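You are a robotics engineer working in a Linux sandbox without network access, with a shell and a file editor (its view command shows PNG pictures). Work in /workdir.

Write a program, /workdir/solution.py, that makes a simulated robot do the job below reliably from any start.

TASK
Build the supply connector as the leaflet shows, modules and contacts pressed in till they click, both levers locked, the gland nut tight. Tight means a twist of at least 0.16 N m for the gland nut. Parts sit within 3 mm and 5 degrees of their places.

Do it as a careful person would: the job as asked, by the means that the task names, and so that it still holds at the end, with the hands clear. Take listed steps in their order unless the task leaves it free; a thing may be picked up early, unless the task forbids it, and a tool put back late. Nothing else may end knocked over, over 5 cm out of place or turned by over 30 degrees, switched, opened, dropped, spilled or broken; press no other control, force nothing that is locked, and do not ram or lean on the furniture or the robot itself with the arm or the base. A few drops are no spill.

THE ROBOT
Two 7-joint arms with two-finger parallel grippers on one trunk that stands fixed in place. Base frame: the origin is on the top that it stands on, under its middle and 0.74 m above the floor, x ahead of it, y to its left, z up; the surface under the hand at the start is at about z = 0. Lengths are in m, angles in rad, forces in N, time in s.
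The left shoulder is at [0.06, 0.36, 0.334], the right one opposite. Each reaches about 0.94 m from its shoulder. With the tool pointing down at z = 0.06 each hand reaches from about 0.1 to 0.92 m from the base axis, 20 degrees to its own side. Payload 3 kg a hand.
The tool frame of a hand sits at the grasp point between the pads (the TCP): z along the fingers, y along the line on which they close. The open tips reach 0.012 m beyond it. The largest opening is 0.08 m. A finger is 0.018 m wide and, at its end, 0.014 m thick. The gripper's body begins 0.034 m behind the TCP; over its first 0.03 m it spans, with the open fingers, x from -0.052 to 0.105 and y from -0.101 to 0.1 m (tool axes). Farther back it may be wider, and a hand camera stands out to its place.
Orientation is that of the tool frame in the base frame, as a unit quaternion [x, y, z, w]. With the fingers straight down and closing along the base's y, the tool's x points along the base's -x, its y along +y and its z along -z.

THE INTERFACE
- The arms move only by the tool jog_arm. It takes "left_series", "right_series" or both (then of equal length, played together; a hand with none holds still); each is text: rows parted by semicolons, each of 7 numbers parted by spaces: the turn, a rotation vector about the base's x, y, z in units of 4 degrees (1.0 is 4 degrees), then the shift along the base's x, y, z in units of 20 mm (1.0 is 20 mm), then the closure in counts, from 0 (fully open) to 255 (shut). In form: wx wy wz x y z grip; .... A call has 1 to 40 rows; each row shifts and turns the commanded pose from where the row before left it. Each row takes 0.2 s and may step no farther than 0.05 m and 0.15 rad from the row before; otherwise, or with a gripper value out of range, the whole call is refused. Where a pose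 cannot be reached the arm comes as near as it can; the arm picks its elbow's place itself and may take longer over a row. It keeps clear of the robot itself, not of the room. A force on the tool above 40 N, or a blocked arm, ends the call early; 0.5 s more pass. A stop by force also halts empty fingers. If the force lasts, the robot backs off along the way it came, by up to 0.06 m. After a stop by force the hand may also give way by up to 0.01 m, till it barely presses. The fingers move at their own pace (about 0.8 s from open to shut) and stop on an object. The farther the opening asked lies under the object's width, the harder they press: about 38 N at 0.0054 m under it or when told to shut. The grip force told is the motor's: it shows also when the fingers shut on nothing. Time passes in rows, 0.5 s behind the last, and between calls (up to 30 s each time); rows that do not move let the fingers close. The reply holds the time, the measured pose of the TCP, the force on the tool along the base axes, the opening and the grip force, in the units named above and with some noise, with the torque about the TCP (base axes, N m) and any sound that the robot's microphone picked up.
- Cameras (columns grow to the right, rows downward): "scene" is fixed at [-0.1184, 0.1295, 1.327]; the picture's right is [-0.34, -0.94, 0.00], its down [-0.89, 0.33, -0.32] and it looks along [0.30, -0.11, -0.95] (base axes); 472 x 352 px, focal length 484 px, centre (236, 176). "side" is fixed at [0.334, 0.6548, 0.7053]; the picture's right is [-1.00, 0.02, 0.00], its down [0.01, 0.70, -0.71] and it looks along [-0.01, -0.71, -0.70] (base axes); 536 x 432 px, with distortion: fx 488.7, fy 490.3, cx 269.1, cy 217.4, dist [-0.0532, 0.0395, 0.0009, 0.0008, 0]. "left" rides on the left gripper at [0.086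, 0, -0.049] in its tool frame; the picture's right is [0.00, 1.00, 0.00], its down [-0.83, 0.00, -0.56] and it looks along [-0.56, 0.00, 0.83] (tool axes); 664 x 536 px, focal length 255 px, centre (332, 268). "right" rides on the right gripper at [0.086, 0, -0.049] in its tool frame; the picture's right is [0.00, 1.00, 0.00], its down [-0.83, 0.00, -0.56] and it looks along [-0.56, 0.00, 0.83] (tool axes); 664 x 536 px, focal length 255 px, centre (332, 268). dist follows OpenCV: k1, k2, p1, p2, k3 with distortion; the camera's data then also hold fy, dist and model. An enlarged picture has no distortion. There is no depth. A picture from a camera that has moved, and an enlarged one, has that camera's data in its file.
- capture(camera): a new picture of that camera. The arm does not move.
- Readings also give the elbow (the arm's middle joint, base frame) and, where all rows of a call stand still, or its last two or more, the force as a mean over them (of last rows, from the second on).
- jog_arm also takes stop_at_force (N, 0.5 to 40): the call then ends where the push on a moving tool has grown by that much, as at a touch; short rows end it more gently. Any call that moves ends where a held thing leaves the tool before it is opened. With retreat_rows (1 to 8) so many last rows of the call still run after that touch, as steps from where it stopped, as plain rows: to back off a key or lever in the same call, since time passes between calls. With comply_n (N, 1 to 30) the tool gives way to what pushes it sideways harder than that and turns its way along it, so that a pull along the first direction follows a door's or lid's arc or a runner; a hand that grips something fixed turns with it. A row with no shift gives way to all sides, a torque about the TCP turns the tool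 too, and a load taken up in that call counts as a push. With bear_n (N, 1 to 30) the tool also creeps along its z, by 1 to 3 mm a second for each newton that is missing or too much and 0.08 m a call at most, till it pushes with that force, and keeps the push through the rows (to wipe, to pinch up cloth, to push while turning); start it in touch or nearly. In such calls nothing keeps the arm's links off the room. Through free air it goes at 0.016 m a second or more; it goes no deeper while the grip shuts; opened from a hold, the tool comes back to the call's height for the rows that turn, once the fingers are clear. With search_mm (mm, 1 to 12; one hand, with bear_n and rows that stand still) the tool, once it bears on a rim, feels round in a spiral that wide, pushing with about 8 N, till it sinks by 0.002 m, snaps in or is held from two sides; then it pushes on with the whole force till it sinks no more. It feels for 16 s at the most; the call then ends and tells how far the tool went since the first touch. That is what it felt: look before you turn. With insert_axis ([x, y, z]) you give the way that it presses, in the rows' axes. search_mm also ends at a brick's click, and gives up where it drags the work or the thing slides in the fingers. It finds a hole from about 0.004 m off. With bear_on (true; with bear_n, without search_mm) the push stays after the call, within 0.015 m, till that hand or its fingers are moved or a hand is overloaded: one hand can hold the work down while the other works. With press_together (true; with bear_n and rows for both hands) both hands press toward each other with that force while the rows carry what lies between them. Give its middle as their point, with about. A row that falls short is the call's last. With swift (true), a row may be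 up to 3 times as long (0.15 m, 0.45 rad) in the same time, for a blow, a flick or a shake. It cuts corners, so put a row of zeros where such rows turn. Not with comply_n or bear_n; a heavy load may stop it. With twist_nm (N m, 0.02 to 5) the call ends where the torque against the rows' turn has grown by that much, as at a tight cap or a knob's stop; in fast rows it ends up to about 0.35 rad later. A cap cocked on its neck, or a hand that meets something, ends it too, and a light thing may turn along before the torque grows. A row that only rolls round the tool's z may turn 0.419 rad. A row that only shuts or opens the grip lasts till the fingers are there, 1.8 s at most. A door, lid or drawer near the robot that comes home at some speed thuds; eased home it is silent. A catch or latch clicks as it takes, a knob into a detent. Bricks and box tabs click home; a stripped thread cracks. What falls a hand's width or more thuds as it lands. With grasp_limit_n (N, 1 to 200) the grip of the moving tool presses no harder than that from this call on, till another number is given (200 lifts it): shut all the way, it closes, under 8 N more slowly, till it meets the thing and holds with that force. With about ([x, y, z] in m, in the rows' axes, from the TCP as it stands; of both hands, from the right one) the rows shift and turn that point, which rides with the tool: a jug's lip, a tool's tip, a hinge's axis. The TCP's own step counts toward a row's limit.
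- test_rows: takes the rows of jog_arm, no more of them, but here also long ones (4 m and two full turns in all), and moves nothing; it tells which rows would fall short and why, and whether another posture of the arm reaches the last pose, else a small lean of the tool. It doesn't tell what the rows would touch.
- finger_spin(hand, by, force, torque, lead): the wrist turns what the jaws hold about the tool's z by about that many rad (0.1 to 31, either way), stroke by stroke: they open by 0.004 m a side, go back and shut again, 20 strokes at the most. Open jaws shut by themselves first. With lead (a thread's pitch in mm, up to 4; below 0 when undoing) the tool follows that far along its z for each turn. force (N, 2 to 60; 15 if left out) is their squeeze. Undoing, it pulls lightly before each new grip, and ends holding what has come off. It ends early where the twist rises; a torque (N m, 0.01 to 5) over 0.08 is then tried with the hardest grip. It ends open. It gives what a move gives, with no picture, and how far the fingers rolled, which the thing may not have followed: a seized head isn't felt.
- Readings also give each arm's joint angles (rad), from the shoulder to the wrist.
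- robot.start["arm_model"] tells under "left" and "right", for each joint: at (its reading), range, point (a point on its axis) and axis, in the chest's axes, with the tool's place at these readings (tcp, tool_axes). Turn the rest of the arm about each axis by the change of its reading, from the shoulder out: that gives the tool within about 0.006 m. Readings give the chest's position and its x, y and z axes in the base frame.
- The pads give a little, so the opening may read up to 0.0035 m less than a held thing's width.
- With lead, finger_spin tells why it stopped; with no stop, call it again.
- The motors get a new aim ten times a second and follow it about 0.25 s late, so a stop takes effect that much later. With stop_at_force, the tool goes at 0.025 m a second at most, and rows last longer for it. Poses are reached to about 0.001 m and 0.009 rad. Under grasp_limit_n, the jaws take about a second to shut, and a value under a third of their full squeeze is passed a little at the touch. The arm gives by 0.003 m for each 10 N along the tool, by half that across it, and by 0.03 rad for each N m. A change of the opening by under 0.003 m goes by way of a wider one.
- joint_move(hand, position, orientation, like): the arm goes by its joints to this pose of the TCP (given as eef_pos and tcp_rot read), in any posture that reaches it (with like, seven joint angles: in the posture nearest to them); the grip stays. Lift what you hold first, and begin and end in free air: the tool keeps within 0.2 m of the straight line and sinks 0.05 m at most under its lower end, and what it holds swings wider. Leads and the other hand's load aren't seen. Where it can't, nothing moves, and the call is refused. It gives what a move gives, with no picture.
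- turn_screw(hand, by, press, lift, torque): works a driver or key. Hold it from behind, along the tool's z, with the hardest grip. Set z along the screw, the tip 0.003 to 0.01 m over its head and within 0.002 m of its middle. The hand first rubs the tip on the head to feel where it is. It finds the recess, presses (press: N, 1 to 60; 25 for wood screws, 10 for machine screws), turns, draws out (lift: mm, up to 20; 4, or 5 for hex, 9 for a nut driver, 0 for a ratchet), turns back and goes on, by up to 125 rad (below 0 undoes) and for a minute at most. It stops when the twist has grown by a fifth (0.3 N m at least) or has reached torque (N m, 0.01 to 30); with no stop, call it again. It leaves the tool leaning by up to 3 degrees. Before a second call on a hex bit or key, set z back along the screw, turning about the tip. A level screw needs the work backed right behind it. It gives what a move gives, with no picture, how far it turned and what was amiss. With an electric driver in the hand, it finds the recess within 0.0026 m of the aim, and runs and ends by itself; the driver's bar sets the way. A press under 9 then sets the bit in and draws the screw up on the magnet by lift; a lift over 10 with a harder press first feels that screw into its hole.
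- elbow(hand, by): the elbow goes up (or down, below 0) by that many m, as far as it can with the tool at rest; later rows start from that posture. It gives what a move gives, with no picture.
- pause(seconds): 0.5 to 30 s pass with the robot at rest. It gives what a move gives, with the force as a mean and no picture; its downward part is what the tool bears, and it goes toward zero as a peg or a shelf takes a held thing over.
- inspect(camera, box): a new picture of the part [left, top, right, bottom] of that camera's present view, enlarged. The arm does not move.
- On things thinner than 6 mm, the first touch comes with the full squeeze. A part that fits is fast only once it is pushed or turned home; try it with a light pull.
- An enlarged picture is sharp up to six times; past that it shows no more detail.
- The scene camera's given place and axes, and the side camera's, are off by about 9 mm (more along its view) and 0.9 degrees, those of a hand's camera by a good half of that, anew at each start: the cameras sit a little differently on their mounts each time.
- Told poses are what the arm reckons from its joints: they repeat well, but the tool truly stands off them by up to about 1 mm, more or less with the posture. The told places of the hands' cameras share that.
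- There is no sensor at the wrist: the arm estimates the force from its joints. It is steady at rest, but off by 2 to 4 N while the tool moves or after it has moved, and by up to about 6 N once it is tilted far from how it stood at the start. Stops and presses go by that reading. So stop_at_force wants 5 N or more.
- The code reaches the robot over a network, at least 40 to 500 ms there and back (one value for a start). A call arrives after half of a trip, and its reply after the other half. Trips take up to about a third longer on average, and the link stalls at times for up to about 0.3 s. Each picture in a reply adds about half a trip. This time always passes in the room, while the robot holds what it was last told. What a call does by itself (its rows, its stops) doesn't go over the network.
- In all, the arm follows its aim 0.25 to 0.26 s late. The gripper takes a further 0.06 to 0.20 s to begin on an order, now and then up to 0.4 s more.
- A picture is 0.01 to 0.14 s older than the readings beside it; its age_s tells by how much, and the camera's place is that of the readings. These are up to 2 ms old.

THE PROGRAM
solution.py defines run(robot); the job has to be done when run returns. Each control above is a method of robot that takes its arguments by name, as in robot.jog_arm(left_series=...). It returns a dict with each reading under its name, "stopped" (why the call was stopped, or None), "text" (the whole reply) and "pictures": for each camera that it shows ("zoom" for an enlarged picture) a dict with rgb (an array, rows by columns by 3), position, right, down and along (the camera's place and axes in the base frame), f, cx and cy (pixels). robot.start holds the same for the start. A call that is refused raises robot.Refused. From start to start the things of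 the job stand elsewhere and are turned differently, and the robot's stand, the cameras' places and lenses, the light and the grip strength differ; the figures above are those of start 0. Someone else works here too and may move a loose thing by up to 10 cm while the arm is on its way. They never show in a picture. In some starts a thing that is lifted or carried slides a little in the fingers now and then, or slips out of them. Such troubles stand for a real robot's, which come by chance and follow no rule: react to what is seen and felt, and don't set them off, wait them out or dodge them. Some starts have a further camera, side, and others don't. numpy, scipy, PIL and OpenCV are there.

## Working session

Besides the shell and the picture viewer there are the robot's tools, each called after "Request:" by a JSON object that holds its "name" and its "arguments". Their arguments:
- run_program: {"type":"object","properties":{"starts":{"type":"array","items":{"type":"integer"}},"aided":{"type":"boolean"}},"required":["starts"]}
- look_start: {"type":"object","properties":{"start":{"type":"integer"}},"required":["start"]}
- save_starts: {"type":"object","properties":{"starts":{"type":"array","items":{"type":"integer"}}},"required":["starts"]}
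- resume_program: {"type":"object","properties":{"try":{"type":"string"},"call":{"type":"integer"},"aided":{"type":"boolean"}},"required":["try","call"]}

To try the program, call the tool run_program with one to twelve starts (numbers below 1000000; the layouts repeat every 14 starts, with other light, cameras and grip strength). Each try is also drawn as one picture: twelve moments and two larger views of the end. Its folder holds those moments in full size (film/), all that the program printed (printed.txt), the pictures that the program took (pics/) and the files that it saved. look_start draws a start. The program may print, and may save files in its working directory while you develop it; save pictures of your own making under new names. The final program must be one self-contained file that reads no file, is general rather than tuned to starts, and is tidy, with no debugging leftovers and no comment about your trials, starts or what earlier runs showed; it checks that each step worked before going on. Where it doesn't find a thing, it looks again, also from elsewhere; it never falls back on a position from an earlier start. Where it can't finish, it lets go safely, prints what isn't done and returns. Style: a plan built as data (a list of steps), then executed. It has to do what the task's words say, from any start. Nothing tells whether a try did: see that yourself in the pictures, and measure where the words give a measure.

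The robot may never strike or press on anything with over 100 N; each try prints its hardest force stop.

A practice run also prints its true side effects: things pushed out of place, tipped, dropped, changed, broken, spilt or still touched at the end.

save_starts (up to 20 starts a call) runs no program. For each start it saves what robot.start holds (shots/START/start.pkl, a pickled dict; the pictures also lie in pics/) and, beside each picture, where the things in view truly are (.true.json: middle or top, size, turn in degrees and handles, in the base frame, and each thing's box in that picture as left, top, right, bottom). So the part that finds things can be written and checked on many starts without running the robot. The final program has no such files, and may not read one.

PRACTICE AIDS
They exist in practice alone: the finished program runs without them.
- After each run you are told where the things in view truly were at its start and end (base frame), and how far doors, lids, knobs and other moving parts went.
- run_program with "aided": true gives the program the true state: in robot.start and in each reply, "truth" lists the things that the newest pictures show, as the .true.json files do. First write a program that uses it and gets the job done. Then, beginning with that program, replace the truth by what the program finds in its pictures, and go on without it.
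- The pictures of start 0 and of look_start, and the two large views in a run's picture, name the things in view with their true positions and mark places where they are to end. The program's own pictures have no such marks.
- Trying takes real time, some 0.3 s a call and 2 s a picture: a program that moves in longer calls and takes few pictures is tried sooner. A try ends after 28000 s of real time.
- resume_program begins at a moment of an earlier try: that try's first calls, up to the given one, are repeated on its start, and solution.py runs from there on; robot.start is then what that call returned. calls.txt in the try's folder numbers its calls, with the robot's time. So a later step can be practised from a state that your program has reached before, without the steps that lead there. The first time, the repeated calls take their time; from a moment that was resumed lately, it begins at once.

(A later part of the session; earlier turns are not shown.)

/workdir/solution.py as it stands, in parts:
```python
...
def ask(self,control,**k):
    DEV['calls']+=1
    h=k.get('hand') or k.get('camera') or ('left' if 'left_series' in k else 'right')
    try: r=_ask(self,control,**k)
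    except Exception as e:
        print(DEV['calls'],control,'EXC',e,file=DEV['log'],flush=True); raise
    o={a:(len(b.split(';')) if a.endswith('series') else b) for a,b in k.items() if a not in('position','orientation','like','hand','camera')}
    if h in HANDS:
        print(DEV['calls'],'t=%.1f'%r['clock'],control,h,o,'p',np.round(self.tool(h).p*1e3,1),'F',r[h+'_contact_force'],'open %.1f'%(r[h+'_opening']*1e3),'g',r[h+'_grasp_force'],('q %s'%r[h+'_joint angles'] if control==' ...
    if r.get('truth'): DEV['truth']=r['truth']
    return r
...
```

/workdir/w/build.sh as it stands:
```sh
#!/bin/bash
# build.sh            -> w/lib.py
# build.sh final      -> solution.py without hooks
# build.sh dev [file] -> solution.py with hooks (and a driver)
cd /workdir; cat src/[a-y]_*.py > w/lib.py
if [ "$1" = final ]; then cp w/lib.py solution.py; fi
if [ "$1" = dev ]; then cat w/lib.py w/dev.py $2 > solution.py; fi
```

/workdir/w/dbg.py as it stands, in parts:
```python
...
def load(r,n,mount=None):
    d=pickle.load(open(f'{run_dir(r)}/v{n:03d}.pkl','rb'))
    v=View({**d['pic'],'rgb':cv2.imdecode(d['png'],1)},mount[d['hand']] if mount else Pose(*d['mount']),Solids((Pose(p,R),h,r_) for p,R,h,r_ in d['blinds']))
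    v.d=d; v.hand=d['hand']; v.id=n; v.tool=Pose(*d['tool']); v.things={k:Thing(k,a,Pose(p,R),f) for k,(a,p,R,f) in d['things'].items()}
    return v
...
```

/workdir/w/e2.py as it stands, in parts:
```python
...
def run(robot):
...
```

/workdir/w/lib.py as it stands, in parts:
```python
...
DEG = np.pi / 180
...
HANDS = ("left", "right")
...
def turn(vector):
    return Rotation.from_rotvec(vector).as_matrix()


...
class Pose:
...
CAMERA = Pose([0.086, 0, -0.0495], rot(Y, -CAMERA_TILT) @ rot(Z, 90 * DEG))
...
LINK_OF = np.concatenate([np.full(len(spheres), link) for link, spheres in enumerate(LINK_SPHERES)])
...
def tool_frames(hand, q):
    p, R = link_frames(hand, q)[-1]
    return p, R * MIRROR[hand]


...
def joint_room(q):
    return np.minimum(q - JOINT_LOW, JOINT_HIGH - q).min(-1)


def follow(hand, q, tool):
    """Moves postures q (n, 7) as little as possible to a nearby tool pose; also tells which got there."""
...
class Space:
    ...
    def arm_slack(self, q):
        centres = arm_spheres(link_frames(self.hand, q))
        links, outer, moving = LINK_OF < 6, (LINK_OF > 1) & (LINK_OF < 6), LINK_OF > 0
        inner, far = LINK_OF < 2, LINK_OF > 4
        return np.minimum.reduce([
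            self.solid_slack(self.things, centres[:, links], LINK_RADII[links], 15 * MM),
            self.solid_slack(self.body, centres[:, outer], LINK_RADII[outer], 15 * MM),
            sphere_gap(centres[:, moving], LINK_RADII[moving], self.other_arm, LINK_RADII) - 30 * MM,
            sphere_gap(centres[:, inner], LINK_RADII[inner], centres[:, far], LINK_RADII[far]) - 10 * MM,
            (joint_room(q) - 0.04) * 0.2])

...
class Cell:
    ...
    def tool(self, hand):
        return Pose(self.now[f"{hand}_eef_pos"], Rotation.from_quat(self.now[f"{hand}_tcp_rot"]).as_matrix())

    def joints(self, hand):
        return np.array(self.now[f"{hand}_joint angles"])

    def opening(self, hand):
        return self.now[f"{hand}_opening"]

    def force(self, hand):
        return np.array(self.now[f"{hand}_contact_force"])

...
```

Request:
{"name": "run_program", "arguments": {"starts": [0,9], "aided": true}}

```text
start 0: the program crashed; ended at 3 s after 2 calls; force stops 0; side effects: none; picture: runs/012_start0/film.png
truly, at the start (base frame, m): module frame middle [0.367, 0.086, 0.009], turned -79.0 degrees; red gasket middle [0.216, -0.255, 0.013], turned -95.0 degrees; connector hood middle [0.449, -0.334, 0.04], turned -97.0 degrees; blue gland plug middle [0.35, -0.139, 0.012], turned -155.0 degrees; beige signal module middle [0.371, 0.259, 0.018], turned 15.0 degrees; blue air module middle [0.131, -0.084, 0.018], turned -38.0 degrees; black power module middle [0.263, 0.19, 0.018], turned 6.0 degrees; green data module middle [0.234, 0.285, 0.022], turned 26.0 degrees; orange motor module middle [0.039, 0.22, 0.018], turned -63.0 degrees; white coax module middle [0.446, 0.172, 0.018], turned -126.0 degrees; power contact middle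 [0.323, -0.054, 0.017], turned 4.0 degrees; power contact middle [0.062, -0.139, 0.017], turned 33.0 degrees; gland nut middle [0.349, -0.339, 0.013], turned -115.0 degrees; connector leaflet middle [0.624, 0.056, 0.133], turned -77.0 degrees; contact rack middle [0.37, -0.065, 0.009], turned -90.0 degrees
truly, at the end (base frame, m): module frame middle [0.367, 0.086, 0.009], turned -79.0 degrees; red gasket middle [0.216, -0.255, 0.013], turned -95.0 degrees; connector hood middle [0.449, -0.334, 0.04], turned -97.0 degrees; blue gland plug middle [0.35, -0.139, 0.012], turned -155.0 degrees; beige signal module middle [0.371, 0.259, 0.018], turned 15.0 degrees; blue air module middle [0.131, -0.084, 0.018], turned -38.0 degrees; black power module middle [0.263, 0.19, 0.018], turned 6.0 degrees; green data module middle [0.234, 0.285, 0.022], turned 26.0 degrees; orange motor module middle [0.039, 0.22, 0.018], turned -63.0 degrees; white coax module middle [0.446, 0.172, 0.018], turned -126.0 degrees; power contact middle [0.323, -0.054, 0.017], turned 4.0 degrees; power contact middle [0.062, -0.139, 0.017], turned 33.0 degrees; gland nut middle [0.349, -0.339, 0.013], turned -115.0 degrees; connector leaflet middle [0.624, 0.056, 0.133], turned -77.0 degrees
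Traceback (most recent call last):
  File "solution.py", line 974, in run
    cell.take_turn(h)
    ~~~~~~~~~~~~~~^^^
  File "solution.py", line 877, in take_turn
    self.rest(HANDS[1 - HANDS.index(hand)])
    ~~~~~~~~~^^^^^^^^^^^^^^^^^^^^^^^^^^^^^^
  File "solution.py", line 873, in rest
    self.go(hand, REST_POSTURE[None])
    ~~~~~~~^^^^^^^^^^^^^^^^^^^^^^^^^^
  File "solution.py", line 858, in go
    raise Trouble(f"no free way for the {hand} arm")
<run_path>.Trouble: no free way for the right arm

start 9: the program crashed; ended at 2 s after 2 calls; force stops 0; side effects: none; picture: runs/012_start9/film.png
truly, at the start (base frame, m): module frame middle [0.396, 0.035, 0.009], turned 80.0 degrees; red gasket middle [0.25, -0.309, 0.013], turned -94.0 degrees; connector hood middle [0.356, -0.267, 0.04], turned 93.0 degrees; blue gland plug middle [0.449, -0.421, 0.012], turned 75.0 degrees; beige signal module middle [0.279, 0.123, 0.018], turned -151.0 degrees; blue air module middle [0.13, -0.029, 0.018], turned -6.0 degrees; black power module middle [0.042, 0.188, 0.018], turned -102.0 degrees; green data module middle [0.397, 0.216, 0.018], turned -20.0 degrees; orange motor module middle [0.086, -0.048, 0.018], turned 125.0 degrees; white coax module middle [0.375, 0.275, 0.018], turned -175.0 degrees; gland nut middle [0.451, -0.316, 0.013], turned -169.0 degrees; connector leaflet middle [0.56, 0.039, 0.133], turned -95.0 degrees; left locking lever middle [0.255, 0.073, 0.027], turned to 48.0 degrees (shut 0.0, open 48.0); contact rack middle [0.37, -0.115, 0.009], turned -90.0 degrees; module tray middle [0.265, 0.265, 0.006], turned -90.0 degrees; right locking lever middle [0.255, -0.133, 0.027], turned to 48.0 degrees (shut 0.0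, open 48.0)
truly, at the end (base frame, m): module frame middle [0.396, 0.035, 0.009], turned 80.0 degrees; red gasket middle [0.25, -0.309, 0.013], turned -94.0 degrees; connector hood middle [0.356, -0.267, 0.04], turned 93.0 degrees; blue gland plug middle [0.449, -0.421, 0.012], turned 75.0 degrees; beige signal module middle [0.279, 0.123, 0.018], turned -151.0 degrees; blue air module middle [0.13, -0.029, 0.018], turned -6.0 degrees; black power module middle [0.042, 0.188, 0.018], turned -102.0 degrees; green data module middle [0.397, 0.216, 0.018], turned -20.0 degrees; orange motor module middle [0.086, -0.048, 0.018], turned 125.0 degrees; white coax module middle [0.375, 0.275, 0.018], turned -175.0 degrees; gland nut middle [0.451, -0.316, 0.013], turned -169.0 degrees; connector leaflet middle [0.56, 0.039, 0.133], turned -95.0 degrees; left locking lever middle [0.255, 0.073, 0.027], turned to 48.0 degrees (shut 0.0, open 48.0)
truly, parts that move: left locking lever turns from 0 (shut) to 48 (open) degrees: 48 at the start, 48 to 48 on the way, 48 at the end; right locking lever turns from 0 (shut) to 48 (open) degrees: 48 at the start, 48 to 48 on the way, 48 at the end
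Traceback (most recent call last):
  File "solution.py", line 974, in run
    cell.take_turn(h)
    ~~~~~~~~~~~~~~^^^
  File "solution.py", line 877, in take_turn
    self.rest(HANDS[1 - HANDS.index(hand)])
    ~~~~~~~~~^^^^^^^^^^^^^^^^^^^^^^^^^^^^^^
  File "solution.py", line 873, in rest
    self.go(hand, REST_POSTURE[None])
    ~~~~~~~^^^^^^^^^^^^^^^^^^^^^^^^^^
  File "solution.py", line 858, in go
    raise Trouble(f"no free way for the {hand} arm")
<run_path>.Trouble: no free way for the right arm
```

```bash
cd /workdir; for d in $(ls -d runs/* | tail -2); do cut -c1-250 $d/printed.txt; grep -v -e inspect -e view -e capture $d/calls.log | cut -c1-220; done
```

```text
Traceback (most recent call last):
  File "solution.py", line 974, in run
    cell.take_turn(h)
    ~~~~~~~~~~~~~~^^^
  File "solution.py", line 877, in take_turn
    self.rest(HANDS[1 - HANDS.index(hand)])
    ~~~~~~~~~^^^^^^^^^^^^^^^^^^^^^^^^^^^^^^
  File "solution.py", line 873, in rest
    self.go(hand, REST_POSTURE[None])
    ~~~~~~~^^^^^^^^^^^^^^^^^^^^^^^^^^
  File "solution.py", line 858, in go
    raise Trouble(f"no free way for the {hand} arm")
<run_path>.Trouble: no free way for the right arm
1 t=1.0 jog_arm left {'left_series': 1} p [536.6 285.5 360.2] F [-0.6, -0.7, -1.1] open 79.9 g 0.0  
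2 t=2.6 jog_arm right {'right_series': 3} p [ 612.3 -333.8  360.2] F [1.1, -0.2, -0.1] open 79.9 g 0.1  
Traceback (most recent call last):
  File "solution.py", line 974, in run
    cell.take_turn(h)
    ~~~~~~~~~~~~~~^^^
  File "solution.py", line 877, in take_turn
    self.rest(HANDS[1 - HANDS.index(hand)])
    ~~~~~~~~~^^^^^^^^^^^^^^^^^^^^^^^^^^^^^^
  File "solution.py", line 873, in rest
    self.go(hand, REST_POSTURE[None])
    ~~~~~~~^^^^^^^^^^^^^^^^^^^^^^^^^^
  File "solution.py", line 858, in go
    raise Trouble(f"no free way for the {hand} arm")
<run_path>.Trouble: no free way for the right arm
1 t=1.3 jog_arm left {'left_series': 3} p [547.6 113.  360.2] F [1.3, 0.3, -0.4] open 80.0 g 0.0  
2 t=2.3 jog_arm right {'right_series': 1} p [ 547.6 -364.   360. ] F [0.1, -0.6, -0.9] open 80.0 g 0.0  
```

```bash
cd /workdir; python - <<'E'
s=open('src/e_paths.py').read()
s=s.replace("links, outer, moving = LINK_OF < 6, (LINK_OF > 1) & (LINK_OF < 6), LINK_OF > 0","links, outer, moving = (LINK_OF > 0) & (LINK_OF < 6), (LINK_OF > 1) & (LINK_OF < 6), LINK_OF > 0")
open('src/e_paths.py','w').write(s)
E
cat > w/mock.py <<'E'
import pickle, numpy as np
from lib import *
class Mock:
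    class Refused(Exception): pass
    def __init__(s,k):
        s.start=pickle.load(open(f'/workdir/shots/{k}/start.pkl','rb')); s.r=dict(s.start); s.t=0
        s.q={h:np.array(s.r[h+'_joint angles']) for h in HANDS}; s.open={h:.08 for h in HANDS}
        import json,glob
        s.start['truth']=[t for f in glob.glob(f'/workdir/shots/{k}/pics/*.true.json') for t in json.load(open(f))['things']]
        s.cmd={h:Pose(*tool_frames(h,s.q[h])) for h in HANDS}
    def reply(s,**k):
        r=dict(clock=s.t,stopped=None,text='',pictures={})
        for h in HANDS:
            p,R=tool_frames(h,s.q[h]); r.update({h+'_eef_pos':p.tolist(),h+'_tcp_rot':Rotation.from_matrix(R).as_quat().tolist(),h+'_joint angles':s.q[h].round(3).tolist(),h+'_opening':s.open[h],h+'_grasp_force':0,h+'_contact_force':[0,0,0]})
        r.update(k); return r
    def joint_move(s,hand,position,orientation,like):
        s.t+=1.3+1.3*np.abs(s.q[hand]-like).max(); s.q[hand]=np.array(like); s.cmd[hand]=Pose(*tool_frames(hand,s.q[hand])); return s.reply()
    def jog_arm(s,left_series=None,right_series=None,**k):
        h='left' if left_series else 'right'
        for row in (left_series or right_series).split(';'):
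            v=np.array(row.split(),float); c=s.cmd[h]; assert np.linalg.norm(v[3:6])*.02<=.05 and np.linalg.norm(v[:3])*4*DEG<=.15
            s.cmd[h]=Pose(c.p+v[3:6]*.02,turn(v[:3]*4*DEG)@c.R); q,ok=follow(h,s.q[h][None],s.cmd[h]); s.q[h]=q[0]; s.open[h]=.08*(1-v[6]/255); s.t+=.2
            if joint_room(q[0])<0 or not ok[0]: return s.reply(text='hand out of reach')
        return s.reply()
    def pic(s,h,box=(0,0,664,536)):
        c=Pose(*tool_frames(h,s.q[h]))*CAMERA; z=664/(box[2]-box[0])
        return dict(rgb=np.zeros((536,664,3),np.uint8),position=c.p,right=c.R[:,0],down=c.R[:,1],along=c.R[:,2],f=254.9*z,cx=(332-box[0])*z,cy=(268-box[1])*z)
    def capture(s,camera): return s.reply(pictures={camera:s.pic(camera)})
    def inspect(s,camera,box): return s.reply(pictures={'zoom':s.pic(camera,box)})
E
w/build.sh dev w/e2.py; mkdir -p /tmp/m; cd /tmp/m; PYTHONPATH=/workdir/w:/workdir python - <<'E'
import solution, mock, time
for k in (0,1,9,10):
    m=mock.Mock(k); t=time.time(); solution.run(m); print(k,m.t,time.time()-t)
E
```

```text
Traceback (most recent call last):
  File "<stdin>", line 1, in <module>
  File "/workdir/solution.py", line 11, in <module>
    import cv2
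ModuleNotFoundError: No module named 'cv2'
```

```bash
echo $PYTHONPATH; cd /tmp/m; PYTHONPATH=$PYTHONPATH:/workdir/w:/workdir python - <<'E'
import solution, mock, time
for k in (0,1,9,10):
    m=mock.Mock(k); t=time.time(); solution.run(m); print(k,m.t,time.time()-t)
E
```

```text
left 0.4 0.14 0.1s [ 0.006 -0.101  0.387  2.156  0.165  1.396  0.33 ]
left 0.12 0.14 0.1s [ 0.394 -0.654  0.607  2.605  0.358  1.727 -0.058]
left 0.16 0.42 0.1s [-0.109 -0.88  -0.164  2.83  -0.23   1.779 -0.155]
left 0.4 0.42 0.1s [ 0.055 -0.633  0.057  2.699 -0.333  1.132 -1.319]
right 0.4 0.14 0.1s [ 0.177  0.149  0.511  1.923 -0.119  1.687 -0.058]
right 0.12 0.14 0.1s [ 0.427 -0.518  0.629  2.513  0.361  1.682  0.039]
right 0.16 0.42 0.1s [-0.026 -0.911 -0.11   2.848 -0.128  1.8   -0.058]
right 0.4 0.42 0.1s [ 0.15  -0.606  0.077  2.672 -0.31   1.165 -1.222]
0 29.19781572579376 0.8903858661651611
left 0.4 0.14 0.1s [ 0.849  0.226 -0.156  1.765  0.25   1.422  0.621]
left 0.12 0.14 0.1s [ 1.162 -0.082  0.109  2.146  0.166  1.38   0.427]
left 0.16 0.42 0.1s [ 1.012 -0.699 -0.169  2.727 -0.035  1.702  0.136]
left 0.4 0.42 0.1s [ 0.966 -0.384 -0.317  2.448 -0.39   1.303 -0.737]
right 0.4 0.14 0.1s [-0.14  -0.215  0.213  2.279  0.066  1.409  0.039]
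right 0.12 0.14 0.1s [ 0.605 -1.058  0.112  2.914  0.011  1.875 -0.155]
right 0.16 0.42 0.1s [ 0.227 -1.045 -0.828  2.618 -0.75   1.761 -0.155]
right 0.4 0.42 0.1s [ 0.505 -0.786 -0.753  2.626 -0.895  1.267 -1.319]
1 30.52074628600223 0.9047086238861084
left 0.4 0.14 0.1s [ 0.658 -0.183 -0.326  2.341  0.497  1.289  0.913]
left 0.12 0.14 0.1s [ 0.935 -0.394  0.178  2.501  0.232  1.61   0.233]
left 0.16 0.42 0.1s [ 0.235 -0.954 -0.314  2.845 -0.189  1.831  0.136]
left 0.4 0.42 0.1s [ 0.196 -0.623 -0.568  2.607  0.005  1.17   1.301]
right 0.4 0.14 0.1s [ 0.222 -0.106  0.159  2.169  0.141  1.393  0.33 ]
right 0.12 0.14 0.1s [ 0.618 -0.614  0.396  2.637  0.277  1.692  0.039]
right 0.16 0.42 0.0s [ 0.055 -0.904 -0.342  2.815 -0.319  1.812 -0.058]
right 0.4 0.42 0.1s [ 0.284 -0.644 -0.18   2.692 -0.479  1.18  -1.222]
9 29.331251273182733 0.8333320617675781
left 0.4 0.14 0.1s [ 0.254 -0.293  0.005  2.392  0.309  1.232  0.913]
left 0.12 0.14 0.1s [ 0.586 -0.592  0.438  2.613  0.295  1.688  0.039]
left 0.16 0.42 0.1s [ 0.038 -0.905 -0.296  2.824 -0.282  1.808 -0.058]
left 0.4 0.42 0.1s [ 0.258 -0.635 -0.129  2.69  -0.445  1.175 -1.222]
right 0.4 0.14 0.1s [ 0.177  0.149  0.511  1.923 -0.119  1.687 -0.058]
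right 0.12 0.14 0.1s [ 0.427 -0.518  0.629  2.513  0.361  1.682  0.039]
right 0.16 0.42 0.1s [-0.026 -0.911 -0.11   2.848 -0.128  1.8   -0.058]
right 0.4 0.42 0.1s [ 0.15  -0.606  0.077  2.672 -0.31   1.165 -1.222]
10 28.004575759083373 0.8558573722839355
```

Request:
{"name": "run_program", "arguments": {"starts": [28,29,30,31,32,33,34,35,36,37,38,39], "aided": true}}

```text
start 28: the program crashed; ended at 7 s after 6 calls; force stops 0; side effects: none; picture: runs/013_start28/film.png
truly, at the start (base frame, m): module frame middle [0.367, 0.086, 0.009], turned -79.0 degrees; red gasket middle [0.216, -0.255, 0.013], turned -95.0 degrees; connector hood middle [0.449, -0.334, 0.04], turned -97.0 degrees; blue gland plug middle [0.35, -0.139, 0.012], turned -155.0 degrees; beige signal module middle [0.371, 0.259, 0.018], turned 15.0 degrees; blue air module middle [0.131, -0.084, 0.018], turned -38.0 degrees; black power module middle [0.263, 0.19, 0.018], turned 6.0 degrees; green data module middle [0.234, 0.285, 0.022], turned 26.0 degrees; orange motor module middle [0.039, 0.22, 0.018], turned -63.0 degrees; white coax module middle [0.446, 0.172, 0.018], turned -126.0 degrees; power contact middle [0.323, -0.054, 0.017], turned 4.0 degrees; power contact middle [0.062, -0.139, 0.017], turned 33.0 degrees; gland nut middle [0.349, -0.339, 0.013], turned -115.0 degrees; connector leaflet middle [0.624, 0.056, 0.133], turned -77.0 degrees; contact rack middle [0.37, -0.065, 0.009], turned -90.0 degrees; right locking lever middle [0.255, -0.083, 0.027], turned to 48.0 degrees (shut 0.0, open 48.0)
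truly, at the end (base frame, m): module frame middle [0.367, 0.086, 0.009], turned -79.0 degrees; red gasket middle [0.216, -0.255, 0.013], turned -95.0 degrees; connector hood middle [0.449, -0.334, 0.04], turned -97.0 degrees; blue gland plug middle [0.35, -0.139, 0.012], turned -155.0 degrees; beige signal module middle [0.371, 0.259, 0.018], turned 15.0 degrees; blue air module middle [0.131, -0.084, 0.018], turned -38.0 degrees; black power module middle [0.263, 0.19, 0.018], turned 6.0 degrees; green data module middle [0.234, 0.285, 0.022], turned 26.0 degrees; orange motor module middle [0.039, 0.22, 0.018], turned -63.0 degrees; white coax module middle [0.446, 0.172, 0.018], turned -126.0 degrees; power contact middle [0.323, -0.054, 0.017], turned 4.0 degrees; power contact middle [0.062, -0.139, 0.017], turned 33.0 degrees; gland nut middle [0.349, -0.339, 0.013], turned -115.0 degrees; connector leaflet middle [0.624, 0.056, 0.133], turned -77.0 degrees; left locking lever middle [0.255, 0.123, 0.027], turned to 48.0 degrees (shut 0.0, open 48.0); contact rack middle [0.37, -0.065, 0.009], turned -90.0 degrees
truly, parts that move: right locking lever turns from 0 (shut) to 48 (open) degrees: 48 at the start, 48 to 48 on the way, 48 at the end; left locking lever turns from 0 (shut) to 48 (open) degrees: 48 at the start, 48 to 48 on the way, 48 at the end
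left 0.4 0.14 0.8s [0.211 0.017 0.173 2.075 0.204 1.604 0.33 ]
Traceback (most recent call last):
  File "solution.py", line 981, in run
    if y<.2: cell.look(h)
             ~~~~~~~~~^^^
  File "solution.py", line 954, in look
    v=_look(self,hand,box); DEV['n']+=1; v.id=DEV['n']
  File "solution.py", line 889, in look
    picture = self.ask("capture", camera=hand)["pictures"][hand]
              ~~~~~~~~^^^^^^^^^^^^^^^^^^^^^^^^
  File "solution.py", line 948, in ask
    print(DEV['calls'],'t=%.1f'%r['clock'],control,h,o,'p',np.round(self.tool(h).p*1e3,1),'F',r[h+'_contact_force'],'open %.1f'%(r[h+'_opening']*1e3),'g',r[h+'_grasp_force'],('q %s'%r[h+'_joint angles'] if control=='joint_move' else ''),'' if control in('inspect','capture') else short(r),file=DEV['log'],flush=True)
                                ~^^^^^^^^^
KeyError: 'clock'

start 29: the program crashed; ended at 9 s after 7 calls; force stops 0; side effects: none; picture: runs/013_start29/film.png
truly, at the start (base frame, m): module frame middle [0.379, -0.127, 0.009], turned -77.0 degrees; red gasket middle [0.218, -0.478, 0.013], turned -78.0 degrees; connector hood middle [0.386, -0.585, 0.04], turned 124.0 degrees; blue gland plug middle [0.214, -0.61, 0.012], turned 105.0 degrees; beige signal module middle [0.385, 0.045, 0.018], turned 37.0 degrees; blue air module middle [0.391, 0.192, 0.018], turned -156.0 degrees; black power module middle [0.051, 0.169, 0.018], turned 45.0 degrees; green data module middle [0.114, -0.032, 0.018], turned 116.0 degrees; orange motor module middle [0.46, -0.124, 0.018], turned 27.0 degrees; white coax module middle [0.444, 0.019, 0.018], turned -96.0 degrees; power contact middle [0.157, -0.156, 0.017], turned -80.0 degrees; power contact middle [0.183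, -0.356, 0.017], turned 63.0 degrees; gland nut middle [0.222, -0.71, 0.013], turned 2.0 degrees; connector leaflet middle [0.607, -0.157, 0.133], turned -89.0 degrees; gasket rest middle [0.218, -0.478, 0.005], turned -78.0 degrees; left locking lever middle [0.255, -0.077, 0.027], turned to 48.0 degrees (shut 0.0, open 48.0)
truly, at the end (base frame, m): module frame middle [0.379, -0.127, 0.009], turned -77.0 degrees; red gasket middle [0.218, -0.478, 0.013], turned -78.0 degrees; connector hood middle [0.386, -0.585, 0.04], turned 124.0 degrees; blue gland plug middle [0.214, -0.61, 0.012], turned 105.0 degrees; beige signal module middle [0.385, 0.045, 0.018], turned 37.0 degrees; blue air module middle [0.391, 0.192, 0.018], turned -156.0 degrees; black power module middle [0.051, 0.169, 0.018], turned 45.0 degrees; green data module middle [0.114, -0.032, 0.018], turned 116.0 degrees; orange motor module middle [0.46, -0.124, 0.018], turned 27.0 degrees; white coax module middle [0.444, 0.019, 0.018], turned -96.0 degrees; power contact middle [0.157, -0.156, 0.017], turned -80.0 degrees; power contact middle [0.183, -0.356, 0.017], turned 63.0 degrees; gland nut middle [0.222, -0.71, 0.013], turned 2.0 degrees; connector leaflet middle [0.607, -0.157, 0.133], turned -89.0 degrees; left locking lever middle [0.255, -0.077, 0.027], turned to 48.0 degrees (shut 0.0, open 48.0); contact rack middle [0.37, -0.265, 0.009], turned -90.0 degrees
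truly, parts that move: left locking lever turns from 0 (shut) to 48 (open) degrees: 48 at the start, 48 to 48 on the way, 48 at the end
left 0.4 0.14 0.6s [ 0.817  0.225 -0.122  1.763  0.243  1.424  0.623]
Traceback (most recent call last):
  File "solution.py", line 981, in run
    if y<.2: cell.look(h)
             ~~~~~~~~~^^^
  File "solution.py", line 954, in look
    v=_look(self,hand,box); DEV['n']+=1; v.id=DEV['n']
  File "solution.py", line 889, in look
    picture = self.ask("capture", camera=hand)["pictures"][hand]
              ~~~~~~~~^^^^^^^^^^^^^^^^^^^^^^^^
  File "solution.py", line 948, in ask
    print(DEV['calls'],'t=%.1f'%r['clock'],control,h,o,'p',np.round(self.tool(h).p*1e3,1),'F',r[h+'_contact_force'],'open %.1f'%(r[h+'_opening']*1e3),'g',r[h+'_grasp_force'],('q %s'%r[h+'_joint angles'] if control=='joint_move' else ''),'' if control in('inspect','capture') else short(r),file=DEV['log'],flush=True)
                                ~^^^^^^^^^
KeyError: 'clock'

start 30: the program crashed; ended at 6 s after 5 calls; force stops 0; side effects: none; picture: runs/013_start30/film.png
truly, at the start (base frame, m): module frame middle [0.368, 0.004, 0.009], turned 89.0 degrees; red gasket middle [0.277, -0.366, 0.013], turned -96.0 degrees; connector hood middle [0.426, -0.464, 0.04], turned 149.0 degrees; blue gland plug middle [0.151, -0.23, 0.012], turned 119.0 degrees; beige signal module middle [0.07, -0.058, 0.018], turned 19.0 degrees; blue air module middle [0.042, 0.129, 0.018], turned 60.0 degrees; black power module middle [0.248, 0.132, 0.022], turned -81.0 degrees; green data module middle [0.334, 0.137, 0.022], turned -60.0 degrees; orange motor module middle [0.304, 0.342, 0.018], turned -171.0 degrees; white coax module middle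 [0.151, 0.234, 0.018], turned 136.0 degrees; power contact middle [0.433, 0.159, 0.017], turned 3.0 degrees; power contact middle [0.44, -0.106, 0.017], turned 41.0 degrees; gland nut middle [0.253, -0.55, 0.013], turned -74.0 degrees; connector leaflet middle [0.61, -0.064, 0.133], turned -98.0 degrees; gasket rest middle [0.277, -0.366, 0.005], turned -96.0 degrees; contact rack middle [0.37, -0.165, 0.009], turned -90.0 degrees
truly, at the end (base frame, m): module frame middle [0.368, 0.004, 0.009], turned 89.0 degrees; red gasket middle [0.277, -0.366, 0.013], turned -96.0 degrees; connector hood middle [0.426, -0.464, 0.04], turned 149.0 degrees; blue gland plug middle [0.151, -0.23, 0.012], turned 119.0 degrees; beige signal module middle [0.07, -0.058, 0.018], turned 19.0 degrees; blue air module middle [0.042, 0.129, 0.018], turned 60.0 degrees; black power module middle [0.248, 0.132, 0.022], turned -81.0 degrees; green data module middle [0.334, 0.137, 0.022], turned -60.0 degrees; orange motor module middle [0.304, 0.342, 0.018], turned -171.0 degrees; white coax module middle [0.151, 0.234, 0.018], turned 136.0 degrees; power contact middle [0.433, 0.159, 0.017], turned 3.0 degrees; power contact middle [0.44, -0.106, 0.017], turned 41.0 degrees; gland nut middle [0.253, -0.55, 0.013], turned -74.0 degrees; connector leaflet middle [0.61, -0.064, 0.133], turned -98.0 degrees; left locking lever middle [0.255, 0.023, 0.027], turned to 48.0 degrees (shut 0.0, open 48.0); module tray middle [0.275, 0.209, 0.006], turned -86.0 degrees
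truly, parts that move: left locking lever turns from 0 (shut) to 48 (open) degrees: 48 at the start, 48 to 48 on the way, 48 at the end
left 0.4 0.14 0.8s [0.421 0.042 0.154 2.    0.175 1.382 0.518]
Traceback (most recent call last):
  File "solution.py", line 981, in run
    if y<.2: cell.look(h)
             ~~~~~~~~~^^^
  File "solution.py", line 954, in look
    v=_look(self,hand,box); DEV['n']+=1; v.id=DEV['n']
  File "solution.py", line 889, in look
    picture = self.ask("capture", camera=hand)["pictures"][hand]
              ~~~~~~~~^^^^^^^^^^^^^^^^^^^^^^^^
  File "solution.py", line 948, in ask
    print(DEV['calls'],'t=%.1f'%r['clock'],control,h,o,'p',np.round(self.tool(h).p*1e3,1),'F',r[h+'_contact_force'],'open %.1f'%(r[h+'_opening']*1e3),'g',r[h+'_grasp_force'],('q %s'%r[h+'_joint angles'] if control=='joint_move' else ''),'' if control in('inspect','capture') else short(r),file=DEV['log'],flush=True)
                                ~^^^^^^^^^
KeyError: 'clock'

start 31: the program crashed; ended at 7 s after 6 calls; force stops 0; side effects: none; picture: runs/013_start31/film.png
truly, at the start (base frame, m): module frame middle [0.355, 0.114, 0.009], turned -87.0 degrees; red gasket middle [0.205, -0.441, 0.013], turned -74.0 degrees; connector hood middle [0.379, -0.441, 0.04], turned 121.0 degrees; blue gland plug middle [0.22, -0.604, 0.012], turned 122.0 degrees; beige signal module middle [0.127, -0.017, 0.018], turned -157.0 degrees; blue air module middle [0.35, -0.16, 0.018], turned -71.0 degrees; black power module middle [0.354, -0.002, 0.018], turned 23.0 degrees; green data module middle [0.411, 0.283, 0.018], turned 63.0 degrees; orange motor module middle [0.125, -0.151, 0.018], turned 141.0 degrees; white coax module middle [0.366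, -0.094, 0.018], turned -156.0 degrees; power contact middle [0.418, -0.295, 0.017], turned 128.0 degrees; power contact middle [0.333, -0.628, 0.017], turned -8.0 degrees; gland nut middle [0.277, -0.718, 0.013], turned -120.0 degrees; connector leaflet middle [0.594, -0.268, 0.133], turned -96.0 degrees; gasket rest middle [0.205, -0.441, 0.005], turned -74.0 degrees; right locking lever middle [0.255, -0.283, 0.027], turned to 48.0 degrees (shut 0.0, open 48.0)
truly, at the end (base frame, m): module frame middle [0.355, 0.114, 0.009], turned -87.0 degrees; red gasket middle [0.205, -0.441, 0.013], turned -74.0 degrees; connector hood middle [0.379, -0.441, 0.04], turned 121.0 degrees; blue gland plug middle [0.22, -0.604, 0.012], turned 122.0 degrees; beige signal module middle [0.127, -0.017, 0.018], turned -157.0 degrees; blue air module middle [0.35, -0.16, 0.018], turned -71.0 degrees; black power module middle [0.354, -0.002, 0.018], turned 23.0 degrees; green data module middle [0.411, 0.283, 0.018], turned 63.0 degrees; orange motor module middle [0.125, -0.151, 0.018], turned 141.0 degrees; white coax module middle [0.366, -0.094, 0.018], turned -156.0 degrees; power contact middle [0.418, -0.295, 0.017], turned 128.0 degrees; power contact middle [0.333, -0.628, 0.017], turned -8.0 degrees; gland nut middle [0.277, -0.718, 0.013], turned -120.0 degrees; left locking lever middle [0.255, -0.077, 0.027], turned to 48.0 degrees (shut 0.0, open 48.0); connector leaflet middle [0.594, -0.268, 0.133], turned -96.0 degrees; contact rack middle [0.37, -0.265, 0.009], turned -90.0 degrees
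truly, parts that move: right locking lever turns from 0 (shut) to 48 (open) degrees: 48 at the start, 48 to 48 on the way, 48 at the end; left locking lever turns from 0 (shut) to 48 (open) degrees: 48 at the start, 48 to 48 on the way, 48 at the end
left 0.4 0.14 0.9s [0.545 0.325 0.148 1.679 0.319 1.613 0.63 ]
Traceback (most recent call last):
  File "solution.py", line 981, in run
    if y<.2: cell.look(h)
             ~~~~~~~~~^^^
  File "solution.py", line 954, in look
    v=_look(self,hand,box); DEV['n']+=1; v.id=DEV['n']
  File "solution.py", line 889, in look
    picture = self.ask("capture", camera=hand)["pictures"][hand]
              ~~~~~~~~^^^^^^^^^^^^^^^^^^^^^^^^
  File "solution.py", line 948, in ask
    print(DEV['calls'],'t=%.1f'%r['clock'],control,h,o,'p',np.round(self.tool(h).p*1e3,1),'F',r[h+'_contact_force'],'open %.1f'%(r[h+'_opening']*1e3),'g',r[h+'_grasp_force'],('q %s'%r[h+'_joint angles'] if control=='joint_move' else ''),'' if control in('inspect','capture') else short(r),file=DEV['log'],flush=True)
                                ~^^^^^^^^^
KeyError: 'clock'

start 32: the program crashed; ended at 8 s after 5 calls; force stops 0; side effects: none; picture: runs/013_start32/film.png
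truly, at the start (base frame, m): module frame middle [0.369, -0.101, 0.009], turned -91.0 degrees; red gasket middle [0.172, -0.479, 0.013], turned -68.0 degrees; connector hood middle [0.334, -0.439, 0.04], turned -90.0 degrees; beige signal module middle [0.434, -0.099, 0.018], turned 38.0 degrees; blue air module middle [0.125, 0.072, 0.018], turned -143.0 degrees; black power module middle [0.246, 0.065, 0.022], turned -122.0 degrees; green data module middle [0.141, 0.277, 0.018], turned -26.0 degrees; orange motor module middle [0.061, -0.087, 0.018], turned -17.0 degrees; white coax module middle [0.374, 0.039, 0.018], turned 42.0 degrees; power contact middle [0.424, -0.285, 0.017], turned -178.0 degrees; power contact middle [0.142, -0.195, 0.017], turned 102.0 degrees; gland nut middle [0.342, -0.605, 0.013], turned 174.0 degrees; connector leaflet middle [0.599, -0.138, 0.133], turned -97.0 degrees; left locking lever middle [0.255, -0.077, 0.027], turned to 48.0 degrees (shut 0.0, open 48.0); contact rack middle [0.37, -0.265, 0.009], turned -90.0 degrees; module tray middle [0.265, 0.115, 0.006], turned -90.0 degrees
truly, at the end (base frame, m): module frame middle [0.369, -0.101, 0.009], turned -91.0 degrees; red gasket middle [0.172, -0.479, 0.013], turned -68.0 degrees; connector hood middle [0.334, -0.439, 0.04], turned -90.0 degrees; blue gland plug middle [0.458, -0.492, 0.012], turned -54.0 degrees; beige signal module middle [0.434, -0.099, 0.018], turned 38.0 degrees; blue air module middle [0.125, 0.072, 0.018], turned -143.0 degrees; black power module middle [0.246, 0.065, 0.022], turned -122.0 degrees; green data module middle [0.141, 0.277, 0.018], turned -26.0 degrees; orange motor module middle [0.061, -0.087, 0.018], turned -17.0 degrees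; white coax module middle [0.374, 0.039, 0.018], turned 42.0 degrees; power contact middle [0.424, -0.285, 0.017], turned -178.0 degrees; power contact middle [0.142, -0.195, 0.017], turned 102.0 degrees; gland nut middle [0.342, -0.605, 0.013], turned 174.0 degrees; connector leaflet middle [0.599, -0.138, 0.133], turned -97.0 degrees; left locking lever middle [0.255, -0.077, 0.027], turned to 48.0 degrees (shut 0.0, open 48.0); contact rack middle [0.37, -0.265, 0.009], turned -90.0 degrees
truly, parts that move: left locking lever turns from 0 (shut) to 48 (open) degrees: 48 at the start, 48 to 48 on the way, 48 at the end
left 0.4 0.14 0.9s [0.541 0.323 0.152 1.684 0.319 1.609 0.627]
Traceback (most recent call last):
  File "solution.py", line 981, in run
    if y<.2: cell.look(h)
             ~~~~~~~~~^^^
  File "solution.py", line 954, in look
    v=_look(self,hand,box); DEV['n']+=1; v.id=DEV['n']
  File "solution.py", line 889, in look
    picture = self.ask("capture", camera=hand)["pictures"][hand]
              ~~~~~~~~^^^^^^^^^^^^^^^^^^^^^^^^
  File "solution.py", line 948, in ask
    print(DEV['calls'],'t=%.1f'%r['clock'],control,h,o,'p',np.round(self.tool(h).p*1e3,1),'F',r[h+'_contact_force'],'open %.1f'%(r[h+'_opening']*1e3),'g',r[h+'_grasp_force'],('q %s'%r[h+'_joint angles'] if control=='joint_move' else ''),'' if control in('inspect','capture') else short(r),file=DEV['log'],flush=True)
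                                ~^^^^^^^^^
KeyError: 'clock'

start 33: the program crashed; ended at 8 s after 6 calls; force stops 0; side effects: none; picture: runs/013_start33/film.png
truly, at the start (base frame, m): module frame middle [0.37, -0.092, 0.009], turned 108.0 degrees; red gasket middle [0.206, -0.45, 0.013], turned -102.0 degrees; connector hood middle [0.382, -0.453, 0.04], turned 84.0 degrees; beige signal module middle [0.339, 0.197, 0.022], turned 107.0 degrees; blue air module middle [0.147, -0.113, 0.018], turned 175.0 degrees; black power module middle [0.23, 0.249, 0.018], turned -48.0 degrees; green data module middle [0.098, -0.078, 0.018], turned 96.0 degrees; orange motor module middle [0.294, 0.295, 0.018], turned 158.0 degrees; white coax module middle [0.425, 0.019, 0.018], turned 101.0 degrees; power contact middle [0.414, -0.233, 0.017], turned 179.0 degrees; gland nut middle [0.419, -0.576, 0.013], turned 5.0 degrees; connector leaflet middle [0.594, -0.093, 0.133], turned -95.0 degrees; gasket rest middle [0.206, -0.45, 0.005], turned -102.0 degrees; right locking lever middle [0.255, -0.283, 0.027], turned to 48.0 degrees (shut 0.0, open 48.0); contact rack middle [0.37, -0.265, 0.009], turned -90.0 degrees; module tray middle [0.309, 0.122, 0.006], turned -90.0 degrees
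truly, at the end (base frame, m): module frame middle [0.37, -0.092, 0.009], turned 108.0 degrees; red gasket middle [0.206, -0.45, 0.013], turned -102.0 degrees; connector hood middle [0.382, -0.453, 0.04], turned 84.0 degrees; blue gland plug middle [0.127, -0.634, 0.012], turned 98.0 degrees; beige signal module middle [0.339, 0.197, 0.022], turned 107.0 degrees; blue air module middle [0.147, -0.113, 0.018], turned 175.0 degrees; black power module middle [0.23, 0.249, 0.018], turned -48.0 degrees; green data module middle [0.098, -0.078, 0.018], turned 96.0 degrees; orange motor module middle [0.294, 0.295, 0.018], turned 158.0 degrees; white coax module middle [0.425, 0.019, 0.018], turned 101.0 degrees; power contact middle [0.414, -0.233, 0.017], turned 179.0 degrees; power contact middle [0.034, -0.512, 0.017], turned 19.0 degrees; gland nut middle [0.419, -0.576, 0.013], turned 5.0 degrees; connector leaflet middle [0.594, -0.093, 0.133], turned -95.0 degrees; left locking lever middle [0.255, -0.077, 0.027], turned to 48.0 degrees (shut 0.0, open 48.0); module tray middle [0.309, 0.122, 0.006], turned -90.0 degrees
truly, parts that move: right locking lever turns from 0 (shut) to 48 (open) degrees: 48 at the start, 48 to 48 on the way, 48 at the end; left locking lever turns from 0 (shut) to 48 (open) degrees: 48 at the start, 48 to 48 on the way, 48 at the end
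left 0.4 0.14 1.1s [0.581 0.319 0.106 1.688 0.333 1.609 0.618]
Traceback (most recent call last):
  File "solution.py", line 981, in run
    if y<.2: cell.look(h)
             ~~~~~~~~~^^^
  File "solution.py", line 954, in look
    v=_look(self,hand,box); DEV['n']+=1; v.id=DEV['n']
  File "solution.py", line 889, in look
    picture = self.ask("capture", camera=hand)["pictures"][hand]
              ~~~~~~~~^^^^^^^^^^^^^^^^^^^^^^^^
  File "solution.py", line 948, in ask
    print(DEV['calls'],'t=%.1f'%r['clock'],control,h,o,'p',np.round(self.tool(h).p*1e3,1),'F',r[h+'_contact_force'],'open %.1f'%(r[h+'_opening']*1e3),'g',r[h+'_grasp_force'],('q %s'%r[h+'_joint angles'] if control=='joint_move' else ''),'' if control in('inspect','capture') else short(r),file=DEV['log'],flush=True)
                                ~^^^^^^^^^
KeyError: 'clock'

start 34: the program crashed; ended at 7 s after 5 calls; force stops 0; side effects: none; picture: runs/013_start34/film.png
truly, at the start (base frame, m): module frame middle [0.417, -0.077, 0.009], turned -122.0 degrees; red gasket middle [0.161, -0.481, 0.013], turned -98.0 degrees; connector hood middle [0.246, -0.683, 0.04], turned 27.0 degrees; blue gland plug middle [0.471, -0.393, 0.012], turned -49.0 degrees; beige signal module middle [0.375, 0.076, 0.009], turned 25.0 degrees; blue air module middle [0.07, -0.049, 0.018], turned 12.0 degrees; black power module middle [0.435, 0.23, 0.018], turned 0.0 degrees; green data module middle [0.303, 0.222, 0.022], turned -4.0 degrees; orange motor module middle [0.056, 0.097, 0.018], turned -48.0 degrees; white coax module middle [0.374, 0.021, 0.018], turned 72.0 degrees; power contact middle [0.459, 0.047, 0.017], turned -148.0 degrees; power contact middle [0.15, -0.226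, 0.017], turned 168.0 degrees; gland nut middle [0.375, -0.527, 0.013], turned 95.0 degrees; connector leaflet middle [0.604, -0.099, 0.133], turned -93.0 degrees; contact rack middle [0.37, -0.265, 0.009], turned -90.0 degrees; right locking lever middle [0.255, -0.283, 0.027], turned to 48.0 degrees (shut 0.0, open 48.0)
truly, at the end (base frame, m): module frame middle [0.417, -0.077, 0.009], turned -122.0 degrees; red gasket middle [0.161, -0.481, 0.013], turned -98.0 degrees; connector hood middle [0.246, -0.683, 0.04], turned 27.0 degrees; blue gland plug middle [0.471, -0.393, 0.012], turned -49.0 degrees; beige signal module middle [0.375, 0.076, 0.009], turned 25.0 degrees; blue air module middle [0.07, -0.049, 0.018], turned 12.0 degrees; black power module middle [0.435, 0.23, 0.018], turned 0.0 degrees; green data module middle [0.303, 0.222, 0.022], turned -4.0 degrees; orange motor module middle [0.056, 0.097, 0.018], turned -48.0 degrees; white coax module middle [0.374, 0.021, 0.018], turned 72.0 degrees; power contact middle [0.459, 0.047, 0.017], turned -148.0 degrees; power contact middle [0.15, -0.226, 0.017], turned 168.0 degrees; gland nut middle [0.375, -0.527, 0.013], turned 95.0 degrees; connector leaflet middle [0.604, -0.099, 0.133], turned -93.0 degrees; left locking lever middle [0.255, -0.077, 0.027], turned to 48.0 degrees (shut 0.0, open 48.0); contact rack middle [0.37, -0.265, 0.009], turned -90.0 degrees
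truly, parts that move: right locking lever turns from 0 (shut) to 48 (open) degrees: 48 at the start, 48 to 48 on the way, 48 at the end; left locking lever turns from 0 (shut) to 48 (open) degrees: 48 at the start, 48 to 48 on the way, 48 at the end
left 0.4 0.14 1.0s [0.569 0.321 0.119 1.682 0.332 1.613 0.628]
Traceback (most recent call last):
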